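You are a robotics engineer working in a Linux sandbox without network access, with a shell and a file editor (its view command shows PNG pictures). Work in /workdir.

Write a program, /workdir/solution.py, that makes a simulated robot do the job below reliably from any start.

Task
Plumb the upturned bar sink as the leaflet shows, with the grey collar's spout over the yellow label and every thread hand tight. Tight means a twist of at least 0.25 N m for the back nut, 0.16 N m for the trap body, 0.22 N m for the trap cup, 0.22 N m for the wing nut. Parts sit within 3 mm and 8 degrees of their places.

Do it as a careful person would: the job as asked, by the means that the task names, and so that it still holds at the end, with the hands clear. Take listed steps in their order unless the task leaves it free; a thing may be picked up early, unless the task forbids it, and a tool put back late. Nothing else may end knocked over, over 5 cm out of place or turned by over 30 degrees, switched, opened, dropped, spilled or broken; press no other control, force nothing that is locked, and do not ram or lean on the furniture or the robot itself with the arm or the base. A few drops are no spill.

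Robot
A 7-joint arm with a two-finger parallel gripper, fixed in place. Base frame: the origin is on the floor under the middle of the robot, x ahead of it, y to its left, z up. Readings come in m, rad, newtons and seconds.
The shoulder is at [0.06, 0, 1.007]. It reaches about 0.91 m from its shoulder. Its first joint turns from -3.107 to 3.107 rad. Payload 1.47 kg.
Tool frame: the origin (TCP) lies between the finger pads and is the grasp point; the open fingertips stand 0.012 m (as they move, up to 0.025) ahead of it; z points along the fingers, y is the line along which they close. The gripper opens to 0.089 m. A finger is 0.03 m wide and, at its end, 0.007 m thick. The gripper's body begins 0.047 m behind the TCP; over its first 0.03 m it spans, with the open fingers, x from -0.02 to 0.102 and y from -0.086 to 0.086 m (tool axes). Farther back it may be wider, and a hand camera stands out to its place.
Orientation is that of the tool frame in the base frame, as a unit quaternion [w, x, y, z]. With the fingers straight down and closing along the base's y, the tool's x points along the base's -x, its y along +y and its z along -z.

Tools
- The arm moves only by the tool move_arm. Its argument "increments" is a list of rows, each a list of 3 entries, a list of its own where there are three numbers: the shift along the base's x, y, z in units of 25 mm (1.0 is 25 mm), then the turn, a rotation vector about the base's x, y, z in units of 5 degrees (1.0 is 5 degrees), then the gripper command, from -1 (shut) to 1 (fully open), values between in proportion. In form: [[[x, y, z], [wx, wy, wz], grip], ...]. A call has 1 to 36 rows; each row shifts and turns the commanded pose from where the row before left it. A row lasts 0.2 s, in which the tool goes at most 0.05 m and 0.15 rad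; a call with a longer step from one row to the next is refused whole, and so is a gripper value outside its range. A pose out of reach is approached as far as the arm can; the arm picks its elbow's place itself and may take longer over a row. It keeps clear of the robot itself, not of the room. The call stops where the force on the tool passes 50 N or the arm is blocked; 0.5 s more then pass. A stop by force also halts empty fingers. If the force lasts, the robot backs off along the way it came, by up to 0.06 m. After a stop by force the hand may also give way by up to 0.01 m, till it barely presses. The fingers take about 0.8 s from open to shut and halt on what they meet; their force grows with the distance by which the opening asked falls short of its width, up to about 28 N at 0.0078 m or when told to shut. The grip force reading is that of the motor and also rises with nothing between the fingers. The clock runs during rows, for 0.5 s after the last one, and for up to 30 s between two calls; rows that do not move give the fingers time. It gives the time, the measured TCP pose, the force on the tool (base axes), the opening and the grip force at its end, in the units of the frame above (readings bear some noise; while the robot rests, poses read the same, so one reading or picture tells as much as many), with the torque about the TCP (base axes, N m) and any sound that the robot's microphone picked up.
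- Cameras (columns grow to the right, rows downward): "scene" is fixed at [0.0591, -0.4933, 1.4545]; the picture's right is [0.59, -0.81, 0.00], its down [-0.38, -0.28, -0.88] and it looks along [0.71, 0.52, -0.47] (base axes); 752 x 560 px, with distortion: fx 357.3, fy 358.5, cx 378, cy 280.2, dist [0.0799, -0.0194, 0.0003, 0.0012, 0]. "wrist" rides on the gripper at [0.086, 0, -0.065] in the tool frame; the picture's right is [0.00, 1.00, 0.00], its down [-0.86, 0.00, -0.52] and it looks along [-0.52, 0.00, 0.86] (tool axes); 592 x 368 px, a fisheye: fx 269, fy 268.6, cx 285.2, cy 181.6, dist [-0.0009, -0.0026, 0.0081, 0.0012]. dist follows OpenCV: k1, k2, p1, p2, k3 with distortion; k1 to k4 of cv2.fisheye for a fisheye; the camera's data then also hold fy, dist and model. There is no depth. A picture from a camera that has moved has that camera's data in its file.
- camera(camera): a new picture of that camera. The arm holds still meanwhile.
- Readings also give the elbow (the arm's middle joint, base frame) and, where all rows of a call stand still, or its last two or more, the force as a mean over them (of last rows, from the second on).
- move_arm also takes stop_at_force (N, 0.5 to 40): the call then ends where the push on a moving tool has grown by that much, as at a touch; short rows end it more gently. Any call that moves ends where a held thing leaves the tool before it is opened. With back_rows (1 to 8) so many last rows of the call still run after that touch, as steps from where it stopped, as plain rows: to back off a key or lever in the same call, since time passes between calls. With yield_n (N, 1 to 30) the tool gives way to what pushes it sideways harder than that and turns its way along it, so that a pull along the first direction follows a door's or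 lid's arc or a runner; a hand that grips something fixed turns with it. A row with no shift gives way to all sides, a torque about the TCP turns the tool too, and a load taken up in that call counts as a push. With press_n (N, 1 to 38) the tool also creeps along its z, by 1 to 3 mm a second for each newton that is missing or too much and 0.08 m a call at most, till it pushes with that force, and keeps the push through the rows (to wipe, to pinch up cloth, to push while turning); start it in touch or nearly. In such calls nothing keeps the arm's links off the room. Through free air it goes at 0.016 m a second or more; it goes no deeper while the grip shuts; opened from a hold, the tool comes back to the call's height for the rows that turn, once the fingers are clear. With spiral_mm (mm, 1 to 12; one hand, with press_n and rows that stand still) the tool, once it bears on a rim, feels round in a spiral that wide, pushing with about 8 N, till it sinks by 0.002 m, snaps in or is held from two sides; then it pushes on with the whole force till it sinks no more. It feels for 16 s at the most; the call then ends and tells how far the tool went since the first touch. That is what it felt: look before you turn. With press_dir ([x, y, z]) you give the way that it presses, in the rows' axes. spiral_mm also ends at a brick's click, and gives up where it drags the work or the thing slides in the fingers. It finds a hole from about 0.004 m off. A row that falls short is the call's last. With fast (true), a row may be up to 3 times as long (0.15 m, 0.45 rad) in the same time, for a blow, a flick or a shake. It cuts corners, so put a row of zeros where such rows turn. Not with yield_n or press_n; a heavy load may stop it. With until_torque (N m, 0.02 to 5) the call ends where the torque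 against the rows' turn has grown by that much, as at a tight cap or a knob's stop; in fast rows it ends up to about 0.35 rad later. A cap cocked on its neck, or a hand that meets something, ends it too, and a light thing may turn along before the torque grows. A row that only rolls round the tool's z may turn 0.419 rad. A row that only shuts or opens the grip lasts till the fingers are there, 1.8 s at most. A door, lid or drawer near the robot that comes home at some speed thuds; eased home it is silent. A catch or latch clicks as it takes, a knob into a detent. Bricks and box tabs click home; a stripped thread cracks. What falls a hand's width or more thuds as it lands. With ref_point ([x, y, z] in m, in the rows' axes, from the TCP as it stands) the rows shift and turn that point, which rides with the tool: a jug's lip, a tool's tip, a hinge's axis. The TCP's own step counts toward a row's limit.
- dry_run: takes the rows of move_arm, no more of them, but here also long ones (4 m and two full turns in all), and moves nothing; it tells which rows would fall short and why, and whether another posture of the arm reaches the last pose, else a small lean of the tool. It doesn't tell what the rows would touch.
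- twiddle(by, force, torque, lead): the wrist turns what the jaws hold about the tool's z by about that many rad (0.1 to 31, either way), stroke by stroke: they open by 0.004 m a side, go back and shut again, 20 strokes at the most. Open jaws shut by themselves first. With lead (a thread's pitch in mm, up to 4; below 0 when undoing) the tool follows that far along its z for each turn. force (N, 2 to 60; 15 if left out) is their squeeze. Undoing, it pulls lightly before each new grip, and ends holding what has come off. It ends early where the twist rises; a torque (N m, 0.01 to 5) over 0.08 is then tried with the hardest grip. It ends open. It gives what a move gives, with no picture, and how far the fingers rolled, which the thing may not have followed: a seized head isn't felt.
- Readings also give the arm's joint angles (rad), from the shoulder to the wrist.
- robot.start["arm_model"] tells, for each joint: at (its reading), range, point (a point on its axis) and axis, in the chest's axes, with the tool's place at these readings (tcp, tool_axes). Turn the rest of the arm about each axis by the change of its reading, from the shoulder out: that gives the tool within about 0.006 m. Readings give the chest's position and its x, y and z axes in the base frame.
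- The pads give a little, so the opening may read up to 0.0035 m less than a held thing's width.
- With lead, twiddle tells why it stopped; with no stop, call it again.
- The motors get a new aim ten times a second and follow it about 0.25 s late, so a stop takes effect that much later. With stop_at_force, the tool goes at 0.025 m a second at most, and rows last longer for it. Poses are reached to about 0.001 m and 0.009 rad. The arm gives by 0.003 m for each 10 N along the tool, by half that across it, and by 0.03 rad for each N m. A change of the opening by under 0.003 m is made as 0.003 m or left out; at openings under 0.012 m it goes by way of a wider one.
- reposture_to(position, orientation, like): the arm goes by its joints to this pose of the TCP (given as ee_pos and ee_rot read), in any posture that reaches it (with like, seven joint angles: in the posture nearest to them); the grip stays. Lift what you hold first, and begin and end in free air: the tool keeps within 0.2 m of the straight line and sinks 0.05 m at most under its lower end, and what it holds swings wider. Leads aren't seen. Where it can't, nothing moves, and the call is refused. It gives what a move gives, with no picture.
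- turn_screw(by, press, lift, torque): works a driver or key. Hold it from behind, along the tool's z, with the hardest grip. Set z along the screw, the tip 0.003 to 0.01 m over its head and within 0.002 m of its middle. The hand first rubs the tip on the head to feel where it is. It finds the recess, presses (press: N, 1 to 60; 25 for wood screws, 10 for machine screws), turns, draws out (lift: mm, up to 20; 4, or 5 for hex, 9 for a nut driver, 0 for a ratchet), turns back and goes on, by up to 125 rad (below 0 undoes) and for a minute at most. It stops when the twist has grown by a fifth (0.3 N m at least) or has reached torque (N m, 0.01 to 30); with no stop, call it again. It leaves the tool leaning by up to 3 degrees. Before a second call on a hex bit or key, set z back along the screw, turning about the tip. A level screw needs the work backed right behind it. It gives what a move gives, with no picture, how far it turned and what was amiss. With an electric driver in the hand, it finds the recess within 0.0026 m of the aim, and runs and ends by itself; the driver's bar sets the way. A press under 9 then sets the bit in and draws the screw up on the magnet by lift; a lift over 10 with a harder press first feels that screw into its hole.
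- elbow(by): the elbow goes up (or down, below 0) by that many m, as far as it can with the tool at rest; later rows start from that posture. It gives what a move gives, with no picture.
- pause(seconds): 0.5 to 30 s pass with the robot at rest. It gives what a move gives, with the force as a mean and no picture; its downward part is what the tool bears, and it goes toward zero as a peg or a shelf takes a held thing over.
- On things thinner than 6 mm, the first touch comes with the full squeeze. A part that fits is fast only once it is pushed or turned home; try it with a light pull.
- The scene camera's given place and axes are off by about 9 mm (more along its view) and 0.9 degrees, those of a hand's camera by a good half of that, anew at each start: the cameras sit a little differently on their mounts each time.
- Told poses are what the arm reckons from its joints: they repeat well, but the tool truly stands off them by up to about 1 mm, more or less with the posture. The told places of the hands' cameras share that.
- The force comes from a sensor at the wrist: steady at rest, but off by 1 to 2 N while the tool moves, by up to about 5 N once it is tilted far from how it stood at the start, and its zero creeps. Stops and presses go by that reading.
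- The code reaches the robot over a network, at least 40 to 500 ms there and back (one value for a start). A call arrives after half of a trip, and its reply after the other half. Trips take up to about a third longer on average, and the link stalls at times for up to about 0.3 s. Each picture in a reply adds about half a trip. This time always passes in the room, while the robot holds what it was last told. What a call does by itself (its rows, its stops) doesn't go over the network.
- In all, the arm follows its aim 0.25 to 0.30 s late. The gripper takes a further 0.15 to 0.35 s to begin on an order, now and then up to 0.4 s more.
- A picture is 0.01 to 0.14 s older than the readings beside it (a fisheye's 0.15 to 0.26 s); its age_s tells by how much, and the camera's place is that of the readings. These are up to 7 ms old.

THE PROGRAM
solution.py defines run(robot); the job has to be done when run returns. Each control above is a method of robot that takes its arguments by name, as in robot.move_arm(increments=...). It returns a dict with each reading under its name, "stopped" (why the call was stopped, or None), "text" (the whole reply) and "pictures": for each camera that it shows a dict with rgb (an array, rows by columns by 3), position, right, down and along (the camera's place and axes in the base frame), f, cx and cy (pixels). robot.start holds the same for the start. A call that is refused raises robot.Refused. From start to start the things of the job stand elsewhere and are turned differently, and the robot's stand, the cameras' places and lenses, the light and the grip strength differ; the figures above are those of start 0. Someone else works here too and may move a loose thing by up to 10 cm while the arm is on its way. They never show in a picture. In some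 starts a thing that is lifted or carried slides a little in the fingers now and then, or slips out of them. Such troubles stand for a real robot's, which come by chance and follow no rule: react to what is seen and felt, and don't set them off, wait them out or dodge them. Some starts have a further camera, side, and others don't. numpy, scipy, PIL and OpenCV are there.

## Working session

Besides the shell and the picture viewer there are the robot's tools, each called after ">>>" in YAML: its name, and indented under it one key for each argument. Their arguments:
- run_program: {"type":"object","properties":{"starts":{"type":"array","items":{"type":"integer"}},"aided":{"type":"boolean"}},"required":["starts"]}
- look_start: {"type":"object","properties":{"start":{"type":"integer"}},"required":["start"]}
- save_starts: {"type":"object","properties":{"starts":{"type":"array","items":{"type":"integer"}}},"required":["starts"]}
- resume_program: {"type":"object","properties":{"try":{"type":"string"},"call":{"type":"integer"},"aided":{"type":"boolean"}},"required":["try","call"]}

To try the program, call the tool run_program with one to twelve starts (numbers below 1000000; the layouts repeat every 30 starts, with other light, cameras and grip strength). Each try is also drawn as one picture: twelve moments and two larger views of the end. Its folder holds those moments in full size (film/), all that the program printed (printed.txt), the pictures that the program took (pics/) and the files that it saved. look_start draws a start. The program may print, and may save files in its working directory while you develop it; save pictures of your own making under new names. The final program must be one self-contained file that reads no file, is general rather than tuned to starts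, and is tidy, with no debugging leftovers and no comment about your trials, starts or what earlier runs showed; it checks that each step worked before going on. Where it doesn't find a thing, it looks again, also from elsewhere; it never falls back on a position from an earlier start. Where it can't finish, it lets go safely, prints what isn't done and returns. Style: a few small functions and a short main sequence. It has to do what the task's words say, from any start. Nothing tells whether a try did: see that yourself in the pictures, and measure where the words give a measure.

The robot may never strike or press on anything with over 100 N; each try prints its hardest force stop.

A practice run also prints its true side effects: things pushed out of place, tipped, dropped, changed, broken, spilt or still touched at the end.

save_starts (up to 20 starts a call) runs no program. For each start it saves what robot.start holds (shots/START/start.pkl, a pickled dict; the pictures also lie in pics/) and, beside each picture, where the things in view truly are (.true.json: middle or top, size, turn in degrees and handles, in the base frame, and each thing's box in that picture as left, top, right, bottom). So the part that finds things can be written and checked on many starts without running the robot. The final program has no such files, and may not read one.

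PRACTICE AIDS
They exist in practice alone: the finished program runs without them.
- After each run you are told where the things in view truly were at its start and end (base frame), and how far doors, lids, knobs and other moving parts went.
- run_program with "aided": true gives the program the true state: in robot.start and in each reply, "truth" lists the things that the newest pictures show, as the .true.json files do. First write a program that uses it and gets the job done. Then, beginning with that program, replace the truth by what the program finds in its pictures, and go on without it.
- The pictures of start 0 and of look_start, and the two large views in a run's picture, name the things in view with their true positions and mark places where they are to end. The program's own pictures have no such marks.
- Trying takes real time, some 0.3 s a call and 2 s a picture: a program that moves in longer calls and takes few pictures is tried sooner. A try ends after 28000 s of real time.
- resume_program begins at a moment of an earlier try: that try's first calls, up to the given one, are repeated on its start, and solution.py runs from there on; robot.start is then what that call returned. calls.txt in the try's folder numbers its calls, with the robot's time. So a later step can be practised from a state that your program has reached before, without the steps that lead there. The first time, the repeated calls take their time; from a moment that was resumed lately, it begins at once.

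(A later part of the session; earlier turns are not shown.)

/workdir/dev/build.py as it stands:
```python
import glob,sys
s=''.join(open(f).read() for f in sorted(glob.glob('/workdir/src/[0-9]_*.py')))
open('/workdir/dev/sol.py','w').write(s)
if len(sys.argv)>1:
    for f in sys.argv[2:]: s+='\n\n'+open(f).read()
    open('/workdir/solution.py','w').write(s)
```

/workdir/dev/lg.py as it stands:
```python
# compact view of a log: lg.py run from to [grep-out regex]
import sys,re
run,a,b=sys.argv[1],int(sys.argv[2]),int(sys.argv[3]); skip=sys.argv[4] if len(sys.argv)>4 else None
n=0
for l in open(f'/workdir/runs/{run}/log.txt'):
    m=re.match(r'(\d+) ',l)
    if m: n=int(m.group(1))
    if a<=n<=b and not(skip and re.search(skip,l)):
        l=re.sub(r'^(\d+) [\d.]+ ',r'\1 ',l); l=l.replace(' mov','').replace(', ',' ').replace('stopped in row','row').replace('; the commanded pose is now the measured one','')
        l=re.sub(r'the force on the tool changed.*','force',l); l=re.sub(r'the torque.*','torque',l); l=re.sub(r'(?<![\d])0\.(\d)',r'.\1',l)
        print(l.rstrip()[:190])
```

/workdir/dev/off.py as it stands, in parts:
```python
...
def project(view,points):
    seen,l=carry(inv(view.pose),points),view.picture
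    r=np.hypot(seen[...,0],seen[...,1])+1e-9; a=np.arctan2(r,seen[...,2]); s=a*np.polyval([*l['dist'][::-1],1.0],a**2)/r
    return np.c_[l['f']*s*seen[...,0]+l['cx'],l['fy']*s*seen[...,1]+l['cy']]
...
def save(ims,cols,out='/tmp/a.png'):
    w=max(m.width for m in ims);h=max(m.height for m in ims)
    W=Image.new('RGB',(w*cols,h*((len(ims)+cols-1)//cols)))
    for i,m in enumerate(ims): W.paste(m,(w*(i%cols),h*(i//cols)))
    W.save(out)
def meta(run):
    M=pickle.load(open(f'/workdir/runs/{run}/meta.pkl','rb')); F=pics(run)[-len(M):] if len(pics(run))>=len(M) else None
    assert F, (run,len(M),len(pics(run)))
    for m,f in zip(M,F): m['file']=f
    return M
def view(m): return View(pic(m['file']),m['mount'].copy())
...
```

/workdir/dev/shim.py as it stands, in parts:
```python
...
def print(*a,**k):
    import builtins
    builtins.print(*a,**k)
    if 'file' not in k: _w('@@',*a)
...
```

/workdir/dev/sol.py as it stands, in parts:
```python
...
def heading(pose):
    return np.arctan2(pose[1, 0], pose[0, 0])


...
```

```bash
cd /workdir/dev; python3 lg.py 040_start195 66 175 'look_round' | cut -c1-170; python3 lg.py 040_start194 420 495 'look_round'| cut -c1-170;  python3 lg.py 040_start193 786 852 'look_round'| cut -c1-170
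```

```text
66 survey>travel [.2955 .3834 1.0399] y1.02 t0 j-.00 F[.1 .1 .3] T.01 o.0308 g.1
67 survey camera
68 survey>travel rep [.3576 .5446 1.0403] y1.07 t31 j.02 F[.6 .8 -.1] T.02 o.0308 g.0
69 survey>travel [.3577 .5441 1.0403] y1.07 t31 j.02 F[.5 .7 -.3] T.01 o.0308 g.1
70 survey camera
71 survey>travel rep [.5725 .3484 1.0404] y.59 t31 j-.02 F[.8 .4 -.4] T-.02 o.0308 g.1
72 survey>travel [.5715 .3504 1.0403] y.60 t31 j-.01 F[.5 .5 .0] T-.01 o.0308 g.0
73 survey camera
74 survey>travel rep [.6757 .0737 1.0404] y.12 t31 j-.01 F[.7 .3 .0] T-.01 o.0308 g.1
75 survey>travel [.6755 .0742 1.0405] y.12 t31 j-.01 F[.8 .1 -.3] T.0 o.0308 g.0
76 survey camera
77 survey>travel rep [.6364 -.2274 1.0399] y-.37 t31 j.01 F[.7 .1 -.1] T-.03 o.0308 g.0
78 survey>travel [.636 -.23 1.04] y-.37 t31 j.00 F[.5 -.1 -.3] T-.01 o.0308 g.0
79 survey camera
## survey red seal score=1.04 at [.582 .396 .756] yaw .0 ERR [ 0. -1.  0.] 91.0 tilt 0
## survey lower black gasket score=.88 at [.507 .324 .756] yaw .0 ERR [2.  2.  .5] 91.0 tilt 0
## survey upper black gasket score=.92 at [.507 .399 .756] yaw .0 ERR [1.  1.  .5] 91.0 tilt 0
## survey clamp disc score=1.34 at [.732 .165 .74 ] yaw .0 ERR [ 2.  -0.   .5] 34.0 tilt 0
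## survey back nut score=.98 at [.735 .426 .74 ] yaw .0 ERR [3. 0. 0.] -62.0 tilt 0
## survey overflow collar score=.7 at [.741 .255 .74 ] yaw 5.7 ERR [3.8 1.2 0. ] -3.3 tilt 0
## survey trap cup score=1.02 at [ .66  -.162  .74 ] yaw .0 ERR [-0.   0.   .5] -65.0 tilt 0
## survey trap body score=.98 at [ .543 -.369  .768] yaw 74.5 ERR [ 1.7 -1.6  3. ] 3.5 tilt 90
## survey wing nut score=.75 at [ .717 -.048  .74 ] yaw 103.1 ERR [ 2. -0.  0.] 178.1 tilt 0
## survey dip tube score=.73 at [.687 .033 .74 ] yaw .0 ERR [3.  1.  .5] 122.0 tilt 0
## survey blue washer score=.63 at [.567 .309 .756] yaw .0 ERR [2. 0. 0.] 91.0 tilt 28
## survey blue washer score=.32 at [.567 .309 .756] yaw .0 ERR [2. 0. 0.] 91.0 tilt 28
## survey blue washer score=.16 at [.567 .309 .756] yaw .0 ERR [2. 0. 0.] 91.0 tilt 28
80 look_again>sight_post>travel rep [.5091 -.0129 .9705] y-1.62 t0 j1.58 F[.0 -.1 -.1] T.01 o.0308 g.0
81 look_again>sight_post>travel [.5094 -.0133 .9706] y-1.61 t0 j1.58 F[.1 .2 -.1] T.0 o.0308 g.0
82 look_again>sight_post camera
## track sink share=.62 at [.5161 .1314 .74  ] yaw -92.6 ERR [ 1.3 -.6  0. ] .4 tilt 0
83 look_again>sight_post>travel rep [.5093 -.0133 .9706] y-1.61 t0 j1.58 F[.0 .2 .0] T.01 o.0308 g.0
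84 look_again>sight_post>travel [.5089 -.0137 .8439] y-1.61 t0 j1.61 F[.3 .4 .2] T.0 o.0308 g.0
85 look_again>sight_post camera
## track sink share=.57 at [.5162 .1314 .74  ] yaw -92.7 ERR [ 1.3 -.6  0. ] .3 tilt 0
86 push_home>roll [.5087 -.0137 .8439] y-1.60 t0 j1.59 F[.3 .1 .3] T.0 o.0308 g.0
87 push_home [.5094 -.0137 .8137] y-1.61 t0 j1.62 F[-.1 .3 .3] T.0 o.0216 g.2
88 push_home>feel [.5107 -.014 .7698] y-1.61 t0 j1.63 F[-4.4 .7 16.9] T.08 o.0228 g2.6
## push blue washer over=-3.45
89 push_home [.5087 -.0133 .8144] y-1.61 t0 j1.61 F[.1 .1 .2] T.0 o.0337 g.1
@@ blue washer: it is not on its post
90 survey>travel [.5089 -.0135 1.0391] y-1.61 t0 j1.57 F[.1 .1 -.4] T.01 o.0337 g.1
91 survey>travel rep [.439 -.2431 1.0395] y-.57 t0 j.01 F[.0 .1 .1] T.01 o.0337 g.1
92 survey>travel [.4392 -.2428 1.0396] y-.57 t0 j.01 F[.0 .4 -.2] T.01 o.0337 g.0
93 survey camera
94 survey>travel rep [.5067 .0572 1.0396] y.13 t0 j-.00 F[.0 .2 -.2] T.0 o.0337 g.1
95 survey>travel [.5061 .0588 1.0397] y.13 t0 j.00 F[.1 .1 -.1] T.0 o.0337 g.1
96 survey camera
97 survey>travel rep [.379 .3184 1.0405] y.79 t0 j-.01 F[.0 -.1 .3] T.01 o.0337 g.1
98 survey>travel [.3798 .3161 1.0403] y.78 t0 j.00 F[.0 .1 -.3] T.01 o.0337 g.1
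99 survey camera
100 survey>travel rep [.4787 .4578 1.0392] y.83 t31 j.01 F[.8 .5 -.4] T.02 o.0337 g.1
101 survey>travel [.4784 .4576 1.04] y.83 t31 j.01 F[.6 .6 -.2] T.01 o.0337 g.1
102 survey camera
103 survey>travel rep [.6391 .2204 1.0404] y.36 t31 j.00 F[.6 .2 -.3] T.0 o.0337 g.1
104 survey>travel [.6403 .2183 1.0401] y.36 t31 j-.01 F[.6 .1 -.6] T.0 o.0337 g.2
105 survey camera
106 survey>travel rep [.6752 -.0754 1.0396] y-.12 t31 j-.02 F[.6 -.2 -.7] T.01 o.0337 g.1
107 survey>travel [.6759 -.0743 1.0405] y-.12 t31 j-.01 F[.6 .1 -.5] T-.01 o.0337 g.0
108 survey camera
109 survey>travel rep [.5637 -.3611 1.04] y-.63 t31 j-.01 F[-.1 .1 -.1] T.0 o.0337 g.1
110 survey>travel [.5643 -.36 1.0397] y-.62 t31 j.00 F[.2 -.5 -.4] T.03 o.0337 g.1
111 survey camera
## survey red seal score=1.03 at [.585 .396 .756] yaw .0 ERR [ 3. -1.  0.] 91.0 tilt 0
## survey lower black gasket score=.99 at [.507 .321 .756] yaw .0 ERR [ 2.  -1.   .5] 91.0 tilt 0
## survey upper black gasket score=.93 at [.507 .399 .756] yaw .0 ERR [1.  1.  .5] 91.0 tilt 0
## survey clamp disc score=1.34 at [.732 .165 .74 ] yaw .0 ERR [ 2.  -0.   .5] 34.0 tilt 0
## survey back nut score=.96 at [.735 .426 .74 ] yaw .0 ERR [3. 0. 0.] -62.0 tilt 0
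## survey overflow collar score=.79 at [.741 .255 .74 ] yaw 5.7 ERR [3.8 1.2 0. ] -3.3 tilt 0
## survey trap cup score=.98 at [ .66  -.162  .74 ] yaw .0 ERR [-0.   0.   .5] -65.0 tilt 0
## survey trap body score=1.12 at [ .543 -.366  .768] yaw 68.8 ERR [1.7 1.4 3. ] -2.2 tilt 90
## survey wing nut score=.7 at [ .717 -.048  .74 ] yaw 103.1 ERR [ 2. -0.  0.] 178.1 tilt 0
## survey dip tube score=.62 at [.687 .03  .74 ] yaw .0 ERR [ 3.  -2.   .5] 122.0 tilt 0
## survey blue washer score=.08 at [.567 .309 .756] yaw .0 ERR [2. 0. 0.] 91.0 tilt 28
112 look_again>sight_post>travel rep [.5089 -.0131 .971] y-1.62 t0 j1.59 F[.2 .2 -.1] T.0 o.0337 g.1
113 look_again>sight_post>travel [.5091 -.0132 .971] y-1.62 t0 j1.59 F[.1 .3 -.5] T.0 o.0337 g.1
114 look_again>sight_post camera
## track sink share=.65 at [.5162 .1309 .74  ] yaw -92.7 ERR [ 1.4 -1.   0. ] .3 tilt 0
115 look_again>sight_post>travel rep [.5091 -.0131 .971] y-1.62 t0 j1.59 F[.3 .2 -.3] T.0 o.0337 g.1
116 look_again>sight_post>travel [.5094 -.013 .8435] y-1.62 t0 j1.59 F[.2 .1 .0] T.02 o.0337 g.1
117 look_again>sight_post camera
## track sink share=.57 at [.5154 .1314 .74  ] yaw -92.7 ERR [ .5 -.5  0. ] .3 tilt 0
118 push_home>roll [.5096 -.013 .8437] y-1.61 t0 j1.58 F[.3 -.1 .0] T.01 o.0337 g.1
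119 push_home [.5081 -.0134 .8142] y-1.62 t0 j1.59 F[.1 .2 -.1] T.01 o.0216 g.0
120 push_home>settle [.5082 -.0134 .8143] y-1.62 t0 j1.59 F[.1 .5 -.3] T.0 o.0216 g.1
121 push_home>settle [.5095 -.0132 .8143] y-1.62 t0 j1.59 F[.3 .1 -.2] T.01 o.0216 g.1
122 push_home>settle [.509 -.0137 .8144] y-1.62 t0 j1.59 F[.1 .2 -.1] T.01 o.0216 g.1
123 push_home>settle [.508 -.0132 .8142] y-1.62 t0 j1.59 F[.5 .1 -.1] T.0 o.0216 g.0
124 push_home>feel [.5099 -.0133 .7696] y-1.62 t0 j1.59 F[-4.1 .5 16.4] T.01 o.0224 g2.3
## push blue washer over=-3.66
125 push_home [.5084 -.0135 .8137] y-1.62 t0 j1.58 F[.2 .1 -.2] T.0 o.0337 g.0
@@ blue washer: it is not on its post
126 survey>travel [.5075 -.0133 1.04] y-1.62 t0 j1.59 F[.4 .2 -.6] T.01 o.0337 g.2
127 survey>travel rep [.4645 -.1958 1.0397] y-.45 t0 j.01 F[.6 .4 -.1] T.01 o.0337 g.1
128 survey>travel [.4646 -.1956 1.0397] y-.45 t0 j.01 F[.6 .5 -.3] T.01 o.0337 g.1
129 survey camera
130 survey>travel rep [.4967 .1103 1.0396] y.24 t0 j.00 F[.4 .2 -.1] T.01 o.0337 g.0
131 survey>travel [.4962 .1118 1.0395] y.24 t0 j.00 F[.5 .2 -.3] T.01 o.0337 g.0
132 survey camera
133 survey>travel rep [.3403 .3521 1.0399] y.90 t0 j.00 F[.3 .2 -.3] T.02 o.0337 g.1
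134 survey>travel [.3395 .353 1.0402] y.90 t0 j.00 F[.3 .4 -.3] T.01 o.0337 g.1
135 survey camera
136 survey>travel rep [.4199 .5043 1.0399] y.95 t31 j.01 F[.7 .6 -.9] T.02 o.0337 g.2
137 survey>travel [.42 .504 1.0402] y.95 t31 j.01 F[1.0 .7 -.4] T.03 o.0337 g.0
138 survey camera
139 survey>travel rep [.6107 .2854 1.04] y.48 t31 j-.02 F[.7 .3 -.2] T.01 o.0337 g.1
140 survey>travel [.6101 .2863 1.04] y.48 t31 j-.02 F[.7 .4 -.6] T.01 o.0337 g.0
141 survey camera
142 survey>travel rep [.6795 -.0009 1.0398] y.00 t31 j-.02 F[.9 .0 -.2] T.0 o.0337 g.1
143 survey>travel [.6803 -.0001 1.04] y.00 t31 j-.02 F[.8 .2 -.3] T-.02 o.0337 g.1
144 survey camera
145 survey>travel rep [.604 -.2981 1.04] y-.50 t31 j.00 F[.8 .1 -.5] T-.02 o.0337 g.1
146 survey>travel [.6039 -.2975 1.0399] y-.50 t31 j.00 F[.6 .0 -.4] T-.01 o.0337 g.0
147 survey camera
## survey red seal score=1.03 at [.585 .396 .756] yaw .0 ERR [ 3. -1.  0.] 91.0 tilt 0
## survey lower black gasket score=.86 at [.507 .321 .756] yaw .0 ERR [ 2.  -1.   .5] 91.0 tilt 0
## survey upper black gasket score=.95 at [.507 .399 .756] yaw .0 ERR [1.  1.  .5] 91.0 tilt 0
## survey clamp disc score=1.33 at [.732 .165 .74 ] yaw .0 ERR [ 2.  -0.   .5] 34.0 tilt 0
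## survey back nut score=.98 at [.735 .426 .74 ] yaw .0 ERR [3. 0. 0.] -62.0 tilt 0
## survey overflow collar score=.69 at [.741 .255 .74 ] yaw 5.7 ERR [3.8 1.2 0. ] -3.3 tilt 0
## survey trap cup score=.99 at [ .66  -.162  .74 ] yaw .0 ERR [-0.   0.   .5] -65.0 tilt 0
## survey trap body score=1.05 at [ .543 -.369  .768] yaw 74.5 ERR [ 1.7 -1.6  3. ] 3.5 tilt 90
## survey wing nut score=.73 at [ .717 -.048  .74 ] yaw 103.1 ERR [ 2. -0.  0.] 178.1 tilt 0
## survey dip tube score=.5 at [.687 .03  .74 ] yaw .0 ERR [ 3.  -2.   .5] 122.0 tilt 0
## survey blue washer score=.08 at [.564 .309 .756] yaw .0 ERR [-1.  0.  0.] 91.0 tilt 28
148 look_again>sight_post>travel rep [.5096 -.013 .9712] y-1.61 t0 j1.57 F[.4 .5 .0] T.0 o.0337 g.0
149 look_again>sight_post>travel [.5094 -.013 .9712] y-1.61 t0 j1.57 F[.6 .4 -.4] T.0 o.0337 g.0
150 look_again>sight_post camera
## track sink share=.61 at [.5167 .1314 .74  ] yaw -92.9 ERR [ 1.9 -.6  0. ] .1 tilt 0
151 look_again>sight_post>travel rep [.5094 -.013 .9712] y-1.61 t0 j1.57 F[.7 .3 -.2] T.0 o.0337 g.0
152 look_again>sight_post>travel [.509 -.013 .8435] y-1.61 t0 j1.60 F[.5 .2 -.1] T.0 o.0337 g.0
153 look_again>sight_post camera
## track sink share=.57 at [.516  .1315 .74  ] yaw -92.8 ERR [ 1.2 -.4  0. ] .2 tilt 0
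154 push_home>roll [.5092 -.0131 .8439] y-1.60 t0 j1.59 F[.6 .5 -.2] T.01 o.0337 g.0
155 push_home [.5087 -.0133 .8137] y-1.61 t0 j1.61 F[.2 .2 -.2] T.01 o.0216 g.2
156 push_home>feel [.51 -.0137 .7696] y-1.61 t0 j1.64 F[-5.5 .2 16.6] T.03 o.0228 g2.9
## push blue washer over=-3.65
157 push_home [.509 -.0131 .8146] y-1.61 t0 j1.61 F[.2 .4 -.1] T.0 o.0337 g.0
@@ blue washer: it is not on its post
158 survey>travel [.5083 -.0135 1.0392] y-1.61 t0 j1.57 F[.4 .5 -.7] T.01 o.0337 g.0
159 survey>travel rep [.4856 -.1458 1.0401] y-.33 t0 j.01 F[.4 .7 -.2] T.01 o.0337 g.0
160 survey>travel [.4857 -.1457 1.0401] y-.33 t0 j.01 F[.2 .3 .0] T.0 o.0337 g.1
161 survey camera
162 survey>travel rep [.48 .1611 1.0392] y.37 t0 j-.00 F[.3 .2 -.1] T.0 o.0337 g.1
163 survey>travel [.4799 .1629 1.0395] y.37 t0 j.00 F[.4 .2 -.4] T.0 o.0337 g.0
164 survey camera
165 survey>travel rep [.2961 .3828 1.0395] y1.02 t0 j-.00 F[.5 .1 -.3] T.0 o.0337 g.1
166 survey>travel [.2951 .3837 1.0396] y1.02 t0 j.00 F[.5 .2 -.4] T.0 o.0337 g.0
167 survey camera
168 survey>travel rep [.3578 .5441 1.0399] y1.07 t31 j.01 F[.9 .9 -.4] T.03 o.0337 g.0
169 survey>travel [.3579 .5439 1.0399] y1.07 t31 j.01 F[.9 .9 -.3] T.03 o.0337 g.0
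170 survey camera
171 survey>travel rep [.5722 .3496 1.0399] y.60 t31 j-.01 F[.7 .7 -.6] T.0 o.0337 g.1
172 survey>travel [.5717 .3503 1.0399] y.60 t31 j-.01 F[1.0 .8 -.5] T.0 o.0337 g.1
173 survey camera
174 survey>travel rep [.6756 .0756 1.0399] y.12 t31 j.00 F[1.0 .5 -.7] T-.02 o.0337 g.1
175 survey>travel [.6757 .0739 1.0399] y.12 t31 j-.00 F[1.1 .3 -.6] T-.01 o.0337 g.1
420 push_home>feel [.4571 .2731 .863] y.60 t0 j.01 F[-.5 .6 -.4] T-.04 o.0559 g.0 STOP row 26: force
## push lower black gasket over=-3.93
421 push_home [.4573 .273 .9351] y.61 t0 j-.00 F[-.3 .7 -.4] T-.03 o.0599 g.1
@@ lower black gasket: it is not on its post
422 survey>travel [.4566 .2733 1.0397] y.61 t0 j-.01 F[-.8 .3 -.5] T-.04 o.0599 g.1
423 survey>travel rep [.4652 -.1962 1.0406] y-.45 t0 j-.00 F[-.4 .6 -.2] T-.04 o.0599 g.1
424 survey>travel [.4655 -.1954 1.0404] y-.45 t0 j.00 F[-.7 .5 -.6] T-.03 o.0599 g.0
425 survey camera
426 survey>travel rep [.4965 .1103 1.0399] y.25 t0 j-.00 F[-.4 .4 .0] T-.03 o.0599 g.0
427 survey>travel [.496 .112 1.04] y.25 t0 j.00 F[-.3 .3 -.4] T-.03 o.0599 g.1
428 survey camera
429 survey>travel rep [.3387 .3534 1.0401] y.90 t0 j.00 F[-.7 .4 -.2] T-.02 o.0599 g.1
430 survey>travel [.3398 .3527 1.0401] y.90 t0 j-.00 F[-.6 .5 -.3] T-.03 o.0599 g.2
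431 survey camera
432 survey>travel rep [.4204 .5047 1.0394] y.95 t31 j.01 F[-.4 .6 -.5] T-.1 o.0599 g.1
433 survey>travel [.4205 .5047 1.0404] y.95 t31 j.01 F[-.6 .4 .0] T-.1 o.0599 g.0
434 survey camera
435 survey>travel rep [.6099 .2851 1.0401] y.48 t31 j-.02 F[-.9 .6 -.5] T-.11 o.0599 g.1
436 survey>travel [.6102 .2865 1.04] y.48 t31 j-.01 F[-.5 .1 -.2] T-.06 o.0599 g.0
437 survey camera
438 survey>travel rep [.6802 .0009 1.0389] y.00 t31 j-.01 F[-.8 .4 -.8] T-.06 o.0599 g.1
439 survey>travel [.6799 .0001 1.04] y.00 t31 j-.01 F[-.7 .1 -.8] T-.05 o.0599 g.1
440 survey camera
441 survey>travel rep [.6036 -.298 1.0397] y-.50 t31 j-.01 F[-.6 .3 -.6] T-.03 o.0599 g.1
442 survey>travel [.6038 -.2972 1.0401] y-.50 t31 j-.01 F[-.7 .4 -.8] T-.03 o.0599 g.1
443 survey camera
## survey red seal score=1.01 at [.465 .561 .756] yaw .0 ERR [ 1. -2.  0.] 88.0 tilt 0
## survey upper black gasket score=.91 at [.387 .558 .756] yaw .0 ERR [-1.  -2.   .5] 88.0 tilt 0
## survey back nut score=1.0 at [.582 .498 .74 ] yaw .0 ERR [1. 0. 0.] 122.0 tilt 0
## survey overflow collar score=.71 at [.723 .516 .74 ] yaw 154.7 ERR [ 1.6 -.4  0. ] 2.7 tilt 0
## survey trap cup score=.63 at [ .342 -.012  .74 ] yaw .0 ERR [-1.   2.   .5] -170.0 tilt 0
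## survey trap body score=1.11 at [ .639 -.075  .768] yaw -170.9 ERR [-3.6  .6  3. ] -4.9 tilt 90
## survey dip tube score=.55 at [ .54  -.165  .74 ] yaw .0 ERR [-1.  -3.   .5] 19.0 tilt 0
## survey lower black gasket score=.12 at [.402 .513 .756] yaw .0 ERR [37.  28.   4.5] 83.0 tilt 24
444 look_again>sight_post>travel rep [.4163 .2443 .9756] y.61 t0 j-.01 F[-.5 .4 .0] T-.03 o.0599 g.0
445 look_again>sight_post>travel [.4161 .2453 .9661] y.61 t0 j-.00 F[-.5 .6 -.3] T-.02 o.0599 g.1
446 look_again>sight_post camera
## track sink share=1.0 at [.4566 .2731 .74  ] yaw -85.8 ERR [-.9  .2  0. ] .2 tilt 0
447 push_home>roll [.4161 .2452 .966] y.60 t0 j-.00 F[-.7 .6 -.2] T-.02 o.0599 g.1
448 push_home [.4564 .2735 .9344] y.60 t0 j.01 F[-.7 .5 -.2] T-.04 o.0481 g.1
449 push_home>settle [.4564 .2734 .9345] y.60 t0 j.01 F[-.6 .5 -.2] T-.04 o.0481 g.1
450 push_home>feel [.4577 .2736 .8632] y.60 t0 j.01 F[-6.4 -3.3 13.3] T-.02 o.0489 g2.4
## push lower black gasket over=-4.89
451 push_home [.4568 .2732 .9331] y.60 t0 j.01 F[-.7 .5 -.4] T-.03 o.0599 g.1
@@ lower black gasket: it is not on its post
452 survey>travel [.4567 .2725 1.0401] y.60 t0 j.00 F[-.6 .5 -.6] T-.03 o.0599 g.0
453 survey>travel rep [.4861 -.1469 1.0407] y-.33 t0 j.00 F[-.5 .3 -.1] T-.04 o.0599 g.1
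454 survey>travel [.4862 -.1461 1.0405] y-.33 t0 j.00 F[-.7 .4 -.3] T-.03 o.0599 g.1
455 survey camera
456 survey>travel rep [.4798 .1615 1.0404] y.37 t0 j-.01 F[-.5 .6 -.1] T-.04 o.0599 g.1
457 survey>travel [.4792 .1629 1.0402] y.37 t0 j-.01 F[-.5 .6 -.2] T-.03 o.0599 g.0
458 survey camera
459 survey>travel rep [.296 .3837 1.04] y1.02 t0 j-.01 F[-.6 .4 -.2] T-.03 o.0599 g.0
460 survey>travel [.296 .3837 1.04] y1.02 t0 j-.01 F[-.3 .4 -.3] T-.03 o.0599 g.0
461 survey camera
462 survey>travel rep [.3586 .5437 1.0393] y1.07 t31 j.01 F[-.4 .2 -.1] T-.06 o.0599 g.0
463 survey>travel [.3575 .5441 1.04] y1.07 t31 j.01 F[-.7 .5 .1] T-.11 o.0599 g.1
464 survey camera
465 survey>travel rep [.5714 .3515 1.0404] y.60 t31 j-.02 F[-.8 .3 -.2] T-.08 o.0599 g.0
466 survey>travel [.5721 .3497 1.0404] y.60 t31 j-.02 F[-.6 .0 -.1] T-.06 o.0599 g.0
467 survey camera
468 survey>travel rep [.6757 .0764 1.0399] y.12 t31 j.01 F[-.9 .4 -.4] T-.08 o.0599 g.1
469 survey>travel [.6758 .0742 1.04] y.12 t31 j.00 F[-.7 .6 -.5] T-.09 o.0599 g.0
470 survey camera
471 survey>travel rep [.6366 -.2288 1.0406] y-.38 t31 j-.00 F[-.8 .3 -.6] T-.04 o.0599 g.1
472 survey>travel [.6361 -.2297 1.0405] y-.38 t31 j-.01 F[-.7 .6 -.6] T-.06 o.0599 g.1
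473 survey camera
## survey red seal score=1.03 at [.462 .564 .756] yaw .0 ERR [-2.  1.  0.] 88.0 tilt 0
## survey upper black gasket score=.9 at [.387 .558 .756] yaw .0 ERR [-1.  -2.   .5] 88.0 tilt 0
## survey back nut score=1.03 at [.582 .498 .74 ] yaw .0 ERR [1. 0. 0.] 122.0 tilt 0
## survey overflow collar score=.78 at [.723 .516 .74 ] yaw 154.7 ERR [ 1.6 -.4  0. ] 2.7 tilt 0
## survey trap cup score=.69 at [ .339 -.015  .74 ] yaw .0 ERR [-4.  -1.   .5] -170.0 tilt 0
## survey trap body score=1.15 at [ .642 -.075  .768] yaw -165.2 ERR [-.6  .6  3. ] .8 tilt 90
## survey dip tube score=.41 at [ .54  -.162  .74 ] yaw .0 ERR [-1.   0.   .5] 19.0 tilt 0
## survey lower black gasket score=.12 at [.402 .513 .756] yaw .0 ERR [37.  28.   4.5] 83.0 tilt 24
474 look_again>sight_post>travel rep [.4142 .2459 .9761] y.60 t0 j.00 F[-.7 .5 -.3] T-.04 o.0599 g.0
475 look_again>sight_post>travel [.4153 .2448 .9654] y.60 t0 j-.00 F[-1.0 .7 -.2] T-.03 o.0599 g.0
476 look_again>sight_post camera
## track sink share=1.0 at [.4569 .2729 .74  ] yaw -85.8 ERR [-.7  0.   0. ] .2 tilt 0
477 push_home>roll [.4153 .2448 .9657] y.60 t0 j-.00 F[-.9 .7 -.3] T-.03 o.0599 g.1
478 push_home [.4573 .2732 .9339] y.60 t0 j.01 F[-.9 .6 .0] T-.04 o.0481 g.1
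479 push_home>settle [.4572 .2731 .934] y.60 t0 j.01 F[-.8 .6 -.1] T-.04 o.0481 g.1
480 push_home>feel [.4573 .2731 .8631] y.60 t0 j.01 F[-4.4 -1.3 12.8] T-.05 o.0489 g2.0
## push lower black gasket over=-4.99
481 push_home [.4568 .2729 .934] y.60 t0 j.00 F[-.7 .3 -.3] T-.04 o.0599 g.1
@@ lower black gasket: it is not on its post
482 survey>travel [.4567 .2726 1.0388] y.60 t0 j-.00 F[-.7 .7 -.4] T-.04 o.0599 g.1
483 survey>travel rep [.4384 -.2426 1.0402] y-.57 t0 j.01 F[-.9 .6 -.1] T-.04 o.0599 g.0
484 survey>travel [.4392 -.2431 1.0399] y-.57 t0 j.01 F[-.9 .5 -.2] T-.03 o.0599 g.1
485 survey camera
486 survey>travel rep [.5066 .0572 1.0398] y.13 t0 j-.01 F[-.8 .7 .1] T-.03 o.0599 g.0
487 survey>travel [.5062 .0589 1.0398] y.13 t0 j-.00 F[-.8 .4 .0] T-.04 o.0599 g.0
488 survey camera
489 survey>travel rep [.3798 .317 1.0401] y.78 t0 j.00 F[-.8 .5 .1] T-.03 o.0599 g.0
490 survey>travel [.3805 .317 1.04] y.78 t0 j.00 F[-.9 .6 -.2] T-.03 o.0599 g.1
491 survey camera
492 survey>travel rep [.4786 .4575 1.0392] y.83 t31 j.01 F[-.6 .5 -.2] T-.11 o.0599 g.0
493 survey>travel [.4787 .4574 1.0402] y.83 t31 j.01 F[-.8 .6 .0] T-.13 o.0599 g.0
494 survey camera
495 survey>travel rep [.6397 .2196 1.0399] y.37 t31 j-.01 F[-.6 .3 -.1] T-.08 o.0599 g.1
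786 look_again>sight_post>travel rep [.4147 .1449 1.0375] y.39 t0 j-.01 F[-.5 .6 .6] T.0 o.0631 g.0
787 look_again>sight_post>travel [.4149 .1458 1.026] y.39 t0 j-.00 F[-.7 .6 .7] T.01 o.0631 g.1
788 look_again>sight_post camera
## track sink share=.75 at [.4604 .1649 .74  ] yaw -7.1 ERR [ .2 -.3  0. ] -.1 tilt 0
789 push_home>roll [.4149 .1457 1.026] y.39 t0 j-.00 F[-.9 .7 .5] T.01 o.0631 g.1
790 push_home [.4607 .1654 .994] y.39 t0 j.00 F[-.4 .6 .5] T.0 o.0511 g.1
791 push_home>settle [.4606 .1653 .9941] y.39 t0 j.00 F[-.6 .6 .6] T.0 o.0511 g.2
792 push_home>settle [.4602 .1643 .994] y.39 t0 j.00 F[-.3 .5 .3] T.0 o.0511 g.0
793 push_home>settle [.4605 .165 .994] y.39 t0 j.00 F[-.5 .2 .7] T.0 o.0511 g.2
794 push_home>feel [.4611 .1651 .9636] y.39 t1 j-.01 F[-4.7 .4 13.2] T-.12 o.0485 g3.8
## push red seal over=-3.54
795 push_home [.46 .1648 .9939] y.39 t0 j-.01 F[-.3 .3 .5] T.0 o.0631 g.1
@@ red seal: it is not on its post
796 survey>travel [.4601 .165 1.0391] y.39 t0 j-.01 F[-.6 .4 -.1] T-.01 o.0631 g.1
797 survey>travel rep [.4396 -.2415 1.04] y-.57 t0 j.01 F[-.7 .9 .6] T.01 o.0631 g.0
798 survey>travel [.439 -.2427 1.0401] y-.57 t0 j.00 F[-.8 .7 .3] T.01 o.0631 g.1
799 survey camera
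800 survey>travel rep [.5064 .0604 1.0399] y.13 t0 j.01 F[-.1 .9 .7] T.0 o.0631 g.2
801 survey>travel [.5068 .0586 1.0399] y.13 t0 j.00 F[-1.0 .7 .4] T.0 o.0631 g.0
802 survey camera
803 survey>travel rep [.3809 .3164 1.0398] y.78 t0 j-.01 F[-.8 .8 .2] T.01 o.0631 g.0
804 survey>travel [.3799 .3169 1.04] y.78 t0 j-.01 F[-.8 .4 .1] T.01 o.0631 g.1
805 survey camera
806 survey>travel rep [.4784 .4583 1.0396] y.83 t31 j.01 F[-.4 .7 .7] T-.05 o.0631 g.1
807 survey>travel [.4784 .4579 1.0401] y.83 t31 j.01 F[-.2 .5 .6] T-.03 o.0631 g.0
808 survey camera
809 survey>travel rep [.6411 .2186 1.0398] y.36 t31 j.01 F[-.3 1.0 .7] T-.07 o.0631 g.0
810 survey>travel [.6409 .2189 1.0397] y.36 t31 j.01 F[-.5 .3 .7] T-.03 o.0631 g.1
811 survey camera
812 survey>travel rep [.6762 -.0714 1.0397] y-.12 t31 j.01 F[-.3 .2 1.1] T-.01 o.0631 g.1
813 survey>travel [.6762 -.074 1.0397] y-.12 t31 j.00 F[-.5 .6 .9] T-.05 o.0631 g.1
814 survey camera
815 survey>travel rep [.5657 -.3586 1.0397] y-.62 t31 j-.01 F[-.8 .8 1.1] T-.01 o.0631 g.1
816 survey>travel [.5647 -.36 1.0401] y-.62 t31 j-.01 F[-.6 .2 1.0] T.01 o.0631 g.2
817 survey camera
## survey trap cup score=1.05 at [ .723 -.027  .74 ] yaw .0 ERR [ 2.  -1.   .5] 16.0 tilt 0
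## survey dip tube score=.46 at [ .519 -.24   .74 ] yaw .0 ERR [ 0.  -2.   .5] 22.0 tilt 0
## survey red seal score=.09 at [.492 .447 .756] yaw .0 ERR [-1.  2.  3.] 5.0 tilt 156
818 look_again>sight_post>travel rep [.4147 .1449 1.0382] y.39 t0 j-.00 F[-.3 .7 .7] T.01 o.0631 g.1
819 look_again>sight_post>travel [.4143 .1464 1.0263] y.39 t0 j.00 F[-.7 .5 .6] T.01 o.0631 g.0
820 look_again>sight_post camera
## track sink share=.68 at [.4602 .1651 .74  ] yaw -7.0 ERR [-.1 -.2  0. ] .0 tilt 0
821 push_home>roll [.4144 .1463 1.0263] y.39 t0 j.00 F[-.8 .7 .7] T.01 o.0631 g.1
822 push_home [.4602 .1653 .9938] y.39 t0 j.00 F[-.8 .3 .5] T.0 o.0511 g.0
823 push_home>feel [.4611 .1654 .9609] y.39 t0 j.00 F[-1.6 .1 7.7] T-.05 o.0588 g1.5
## push red seal over=-4.48
824 push_home [.4605 .1654 .9944] y.39 t0 j.01 F[-.8 .7 .4] T.01 o.0629 g.1
@@ red seal: it is not on its post
825 survey>travel [.4601 .1651 1.0392] y.39 t0 j.01 F[-.4 .7 .4] T.0 o.0629 g.0
826 survey>travel rep [.4656 -.1967 1.0403] y-.45 t0 j-.00 F[-.6 .4 .9] T.0 o.0629 g.0
827 survey>travel [.466 -.1959 1.0397] y-.45 t0 j-.00 F[-.4 .8 .9] T.0 o.0629 g.1
828 survey camera
829 survey>travel rep [.497 .1106 1.0399] y.25 t0 j-.00 F[-.7 .8 .4] T.01 o.0629 g.0
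830 survey>travel [.4956 .1117 1.0399] y.25 t0 j-.00 F[-.6 .8 .8] T.0 o.0629 g.1
831 survey camera
832 survey>travel rep [.3413 .3521 1.0402] y.90 t0 j-.01 F[-.7 .3 .4] T.01 o.0629 g.0
833 survey>travel [.3402 .3528 1.04] y.90 t0 j-.00 F[-.5 .8 .5] T.0 o.0629 g.2
834 survey camera
835 survey>travel rep [.4202 .5049 1.0406] y.95 t31 j.01 F[-.4 .3 1.1] T-.04 o.0629 g.0
836 survey>travel [.4205 .5047 1.0402] y.95 t31 j.01 F[-.3 .4 .9] T-.03 o.0629 g.1
837 survey camera
838 survey>travel rep [.6098 .2878 1.0398] y.48 t31 j.00 F[-.6 .5 .7] T-.05 o.0629 g.0
839 survey>travel [.6104 .2862 1.0398] y.48 t31 j-.01 F[-.5 .4 1.1] T-.03 o.0629 g.0
840 survey camera
841 survey>travel rep [.6797 -.0011 1.0396] y.00 t31 j-.01 F[-1.0 .4 1.7] T-.04 o.0629 g.0
842 survey>travel [.68 .0003 1.0403] y.00 t31 j-.00 F[-.8 .6 1.5] T-.05 o.0629 g.0
843 survey camera
844 survey>travel rep [.6039 -.2981 1.0399] y-.50 t31 j-.01 F[-.9 .4 .7] T-.01 o.0629 g.1
845 survey>travel [.6046 -.2973 1.0399] y-.50 t31 j-.01 F[-.9 .7 .9] T-.01 o.0629 g.1
846 survey camera
## survey trap cup score=1.09 at [ .723 -.027  .74 ] yaw .0 ERR [ 2.  -1.   .5] 16.0 tilt 0
## survey dip tube score=.34 at [ .519 -.24   .74 ] yaw .0 ERR [ 0.  -2.   .5] 22.0 tilt 0
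## survey red seal score=.1 at [.492 .447 .756] yaw .0 ERR [-1.  2.  3.] 5.0 tilt 156
847 look_again>sight_post>travel rep [.4148 .1452 1.0377] y.39 t0 j-.00 F[-.5 .6 .5] T.01 o.0629 g.1
848 look_again>sight_post>travel [.4144 .1458 1.026] y.39 t0 j-.00 F[-.5 .9 .6] T.01 o.0629 g.0
849 look_again>sight_post camera
## track sink share=.76 at [.4605 .1653 .74  ] yaw -6.8 ERR [ .2 -0.   0. ] .2 tilt 0
850 push_home>roll [.4144 .1457 1.0259] y.39 t0 j-.00 F[-.3 .8 .5] T.01 o.0629 g.0
851 push_home [.461 .1648 .994] y.39 t0 j-.00 F[-.5 .3 .2] T.01 o.0509 g.1
852 push_home>settle [.4599 .1654 .994] y.39 t0 j.00 F[-.6 .4 .2] T.01 o.0509 g.0
```

```bash
cd /workdir/dev; python3 build.py; cat > t15.py <<'E'
from off import *
ims=[]
for run,name,lo,hi in (('040_start195','blue washer',55,80),('040_start194','black gasket',420,444),('040_start193','red seal',796,818)):
    M=[m for m in meta(run) if lo<=m['n']<=hi]
    best=[]
    for m in M:
        c=[t for t in m['truth'] if t['name']==name and t['tilt']>5]
        if c:
            v=view(m); p=project(v,np.array([c[0]['centre']]))[0]; best.append((norm(p-(296,184)),m,p,c[0]))
    best.sort(key=lambda b:b[0])
    for _,m,p,t in best[:2]:
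        im=Image.open(m['file']).convert('RGB').crop((p[0]-80,p[1]-80,p[0]+80,p[1]+80)).resize((480,480),Image.BICUBIC); ImageDraw.Draw(im).text((3,3),f"{run} {m['n']}",fill='yellow'); ims.append(im)
    print(run,best[0][3],[ (t['centre'],t['yaw']) for t in best[0][1]['truth'] if 'rest' in t['name']], best[0][1]['poses'][('seal rest',0)][:3,3], np.degrees(heading(best[0][1]['poses'][('seal rest',0)])))
save([ims[i] for i in (0,2,4,1,3,5)],3)
E
python3 t15.py
```

```text
040_start195 {'name': 'blue washer', 'centre': [0.565, 0.309, 0.758], 'size': [0.042, 0.042, 0.004], 'yaw': -91.0, 'tilt': 28, 'foot_top_z': [0.746, 0.769]} [([0.543, 0.359, 0.748], -91.0)] [0.546 0.36  0.74 ] -89.99999999999999
040_start194 {'name': 'black gasket', 'centre': [0.365, 0.485, 0.754], 'size': [0.058, 0.058, 0.005], 'yaw': -83.0, 'tilt': 24, 'foot_top_z': [0.739, 0.769]} [([0.427, 0.523, 0.748], -88.0)] [0.429 0.522 0.74 ] -89.99999999999999
040_start193 {'name': 'red seal', 'centre': [0.493, 0.445, 0.755], 'size': [0.058, 0.058, 0.004], 'yaw': -5.0, 'tilt': 156, 'foot_top_z': [0.74, 0.77]} [([0.544, 0.399, 0.748], -102.0)] [0.546 0.399 0.74 ] -99.78590868168475
```

View /tmp/a.png

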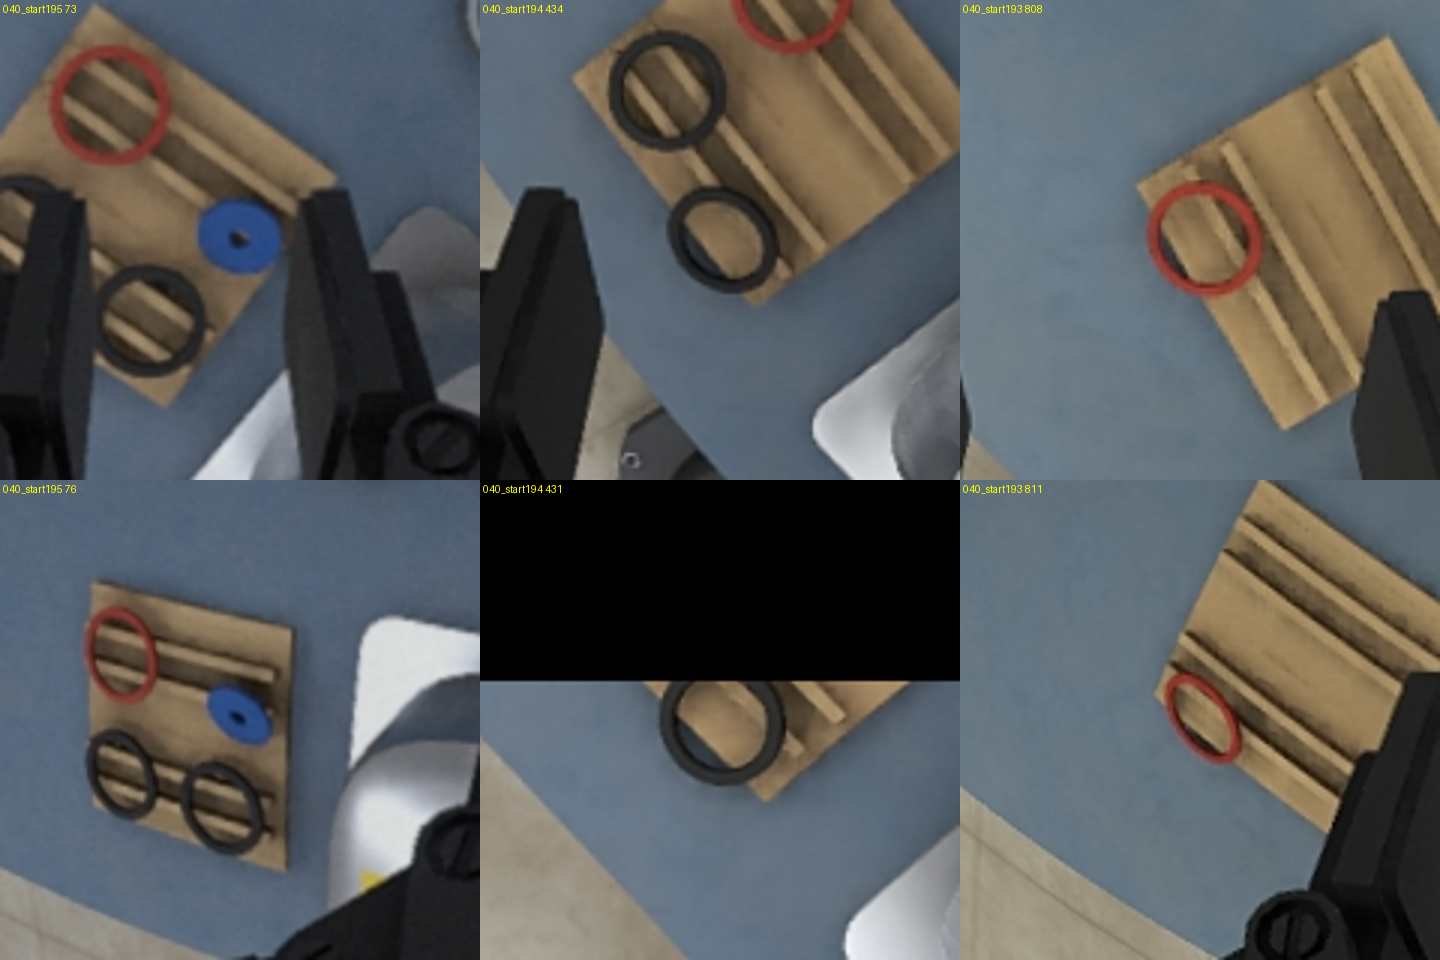

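```bash
cd /workdir/dev; python3 lg.py 040_start194 372 420 'survey>travel|survey camera|## survey (red|upper|back|over|trap|dip)'| cut -c1-220;  python3 lg.py 040_start193 735 786 'survey>travel|survey camera|## survey (upper|back|over|trap|dip)'| cut -c1-220
```

```text
372 seek>hover>travel [.3788 .4698 .9706] y.81 t0 j.17 F[-.7 .7 -.7] T-.02 o.0232 g.2
373 seek>hover>travel [.3747 .4635 .9708] y.81 t0 j.17 F[-.3 .5 -.3] T-.02 o.0232 g.1
374 seek>hover>travel rep [.3747 .4636 .9708] y.81 t0 j.17 F[-.2 .6 -.3] T-.02 o.0232 g.0
375 seek>hover>travel [.3792 .4703 .9711] y.81 t0 j.17 F[-.6 .3 -.4] T-.02 o.0232 g.0
376 seek>hover>travel [.3793 .4707 .8309] y.81 t0 j.17 F[-.2 .3 -.4] T-.02 o.0232 g.1
377 seek>hover camera
## locate lower black gasket score=.28 share=.36 slant=14.18 form=0 all=[[.28 .36]] at [.3645 .4852 .7561] yaw .7 ERR [-.5  .2  4.6] 83.7 tilt 24
378 seek>hover>travel [.379 .4706 .9706] y.81 t0 j.17 F[-.3 .4 -.4] T-.02 o.0232 g.1
379 seek>hover>travel [.375 .4635 .971] y.81 t0 j.17 F[-.5 .6 -.2] T-.04 o.0232 g.0
380 seek>hover>travel rep [.374 .4641 .9712] y1.42 t0 j-.43 F[-.2 .4 -.2] T-.02 o.0232 g.0
381 seek>hover>travel [.3858 .4815 .9711] y1.41 t0 j-.42 F[-.4 .4 -.1] T-.03 o.0232 g.1
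382 seek>hover>travel [.3854 .4813 .837] y1.41 t0 j-.41 F[-.3 .2 -.3] T-.02 o.0232 g.1
383 seek>hover camera
## locate lower black gasket score=.33 share=.26 slant=.0 form=0 all=[[.33 .26]] at [.3696 .4881 .7561] yaw .0 ERR [4.6 3.1 4.6] 83.0 tilt 24
## survey lower black gasket score=.13 at [.402 .513 .756] yaw .0 ERR [37.  28.   4.5] 83.0 tilt 24
384 look_again>sight_post>travel [.3856 .4812 .9758] y1.41 t0 j-.43 F[-.5 .1 -.2] T-.04 o.0232 g.0
385 look_again>sight_post>travel [.3739 .4644 .976] y1.41 t0 j-.43 F[-.2 .0 -.4] T-.02 o.0232 g.0
386 look_again>sight_post>travel rep [.4151 .244 .9763] y.60 t0 j-.00 F[-.4 .2 -.3] T-.02 o.0232 g.0
387 look_again>sight_post>travel [.4158 .2445 .9658] y.61 t0 j-.01 F[-.5 .3 -.2] T-.03 o.0232 g.1
388 look_again>sight_post camera
## track sink share=1.0 at [.4568 .273  .74  ] yaw -85.8 ERR [-.7  .1  0. ] .2 tilt 0
389 push_home>roll [.4158 .2445 .966] y.59 t0 j.00 F[-.5 .5 -.2] T-.02 o.0232 g.2
390 push_home [.457 .2732 .9338] y.60 t0 j-.00 F[-.2 .3 -.3] T-.03 o.0481 g.0
391 push_home>feel [.458 .2738 .8631] y.61 t0 j.00 F[-3.5 -1.9 12.2] T-.07 o.0483 g2.1
## push lower black gasket over=-5.07
392 push_home [.457 .2725 .9333] y.61 t0 j-.00 F[-.4 .3 -.3] T-.02 o.0599 g.0
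@@ lower black gasket: it is not on its post
## survey lower black gasket score=.12 at [.402 .513 .756] yaw .0 ERR [37.  28.   4.5] 83.0 tilt 24
415 look_again>sight_post>travel rep [.4162 .2443 .9758] y.60 t0 j-.01 F[-.3 .5 -.4] T-.04 o.0599 g.0
416 look_again>sight_post>travel [.4157 .2448 .9662] y.60 t0 j-.01 F[-.6 .6 -.2] T-.03 o.0599 g.0
417 look_again>sight_post camera
## track sink share=1.0 at [.457  .2729 .74  ] yaw -85.8 ERR [-.6 -.1  0. ] .2 tilt 0
418 push_home>roll [.4157 .2447 .966] y.60 t0 j-.01 F[-.5 .3 -.2] T-.03 o.0599 g.0
419 push_home [.457 .2729 .9342] y.60 t0 j.00 F[-.7 .1 -.1] T-.03 o.0481 g.1
420 push_home>feel [.4571 .2731 .863] y.60 t0 j.01 F[-.5 .6 -.4] T-.04 o.0559 g.0 STOP row 26: force
## push lower black gasket over=-3.93
## survey red seal score=.1 at [.492 .447 .756] yaw .0 ERR [-1.  2.  3.] 5.0 tilt 156
757 look_again>sight_post>travel rep [.4136 .1457 1.0381] y.39 t0 j-.00 F[-.6 .5 .4] T.0 o.0636 g.0
758 look_again>sight_post>travel [.4141 .1457 1.0252] y.39 t0 j-.00 F[-.5 .4 -.1] T.01 o.0636 g.2
759 look_again>sight_post camera
## track sink share=.74 at [.4602 .1651 .74  ] yaw -7.3 ERR [-.1 -.2  0. ] -.3 tilt 0
760 push_home>roll [.4142 .1458 1.0257] y.38 t0 j.01 F[-.7 .5 .5] T.01 o.0636 g.1
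761 push_home [.4603 .1654 .9939] y.39 t0 j.00 F[-.7 .3 .5] T.01 o.0516 g.1
762 push_home>feel [.4614 .1642 .9636] y.39 t1 j-.00 F[-1.9 -2.1 12.8] T-.08 o.048 g4.8
## push red seal over=-3.62
763 push_home [.4603 .1648 .9942] y.39 t0 j-.00 F[-.7 .6 1.1] T.0 o.0631 g.1
@@ red seal: it is not on its post
## survey red seal score=.11 at [.492 .447 .756] yaw .0 ERR [-1.  2.  3.] 5.0 tilt 156
786 look_again>sight_post>travel rep [.4147 .1449 1.0375] y.39 t0 j-.01 F[-.5 .6 .6] T.0 o.0631 g.0
```

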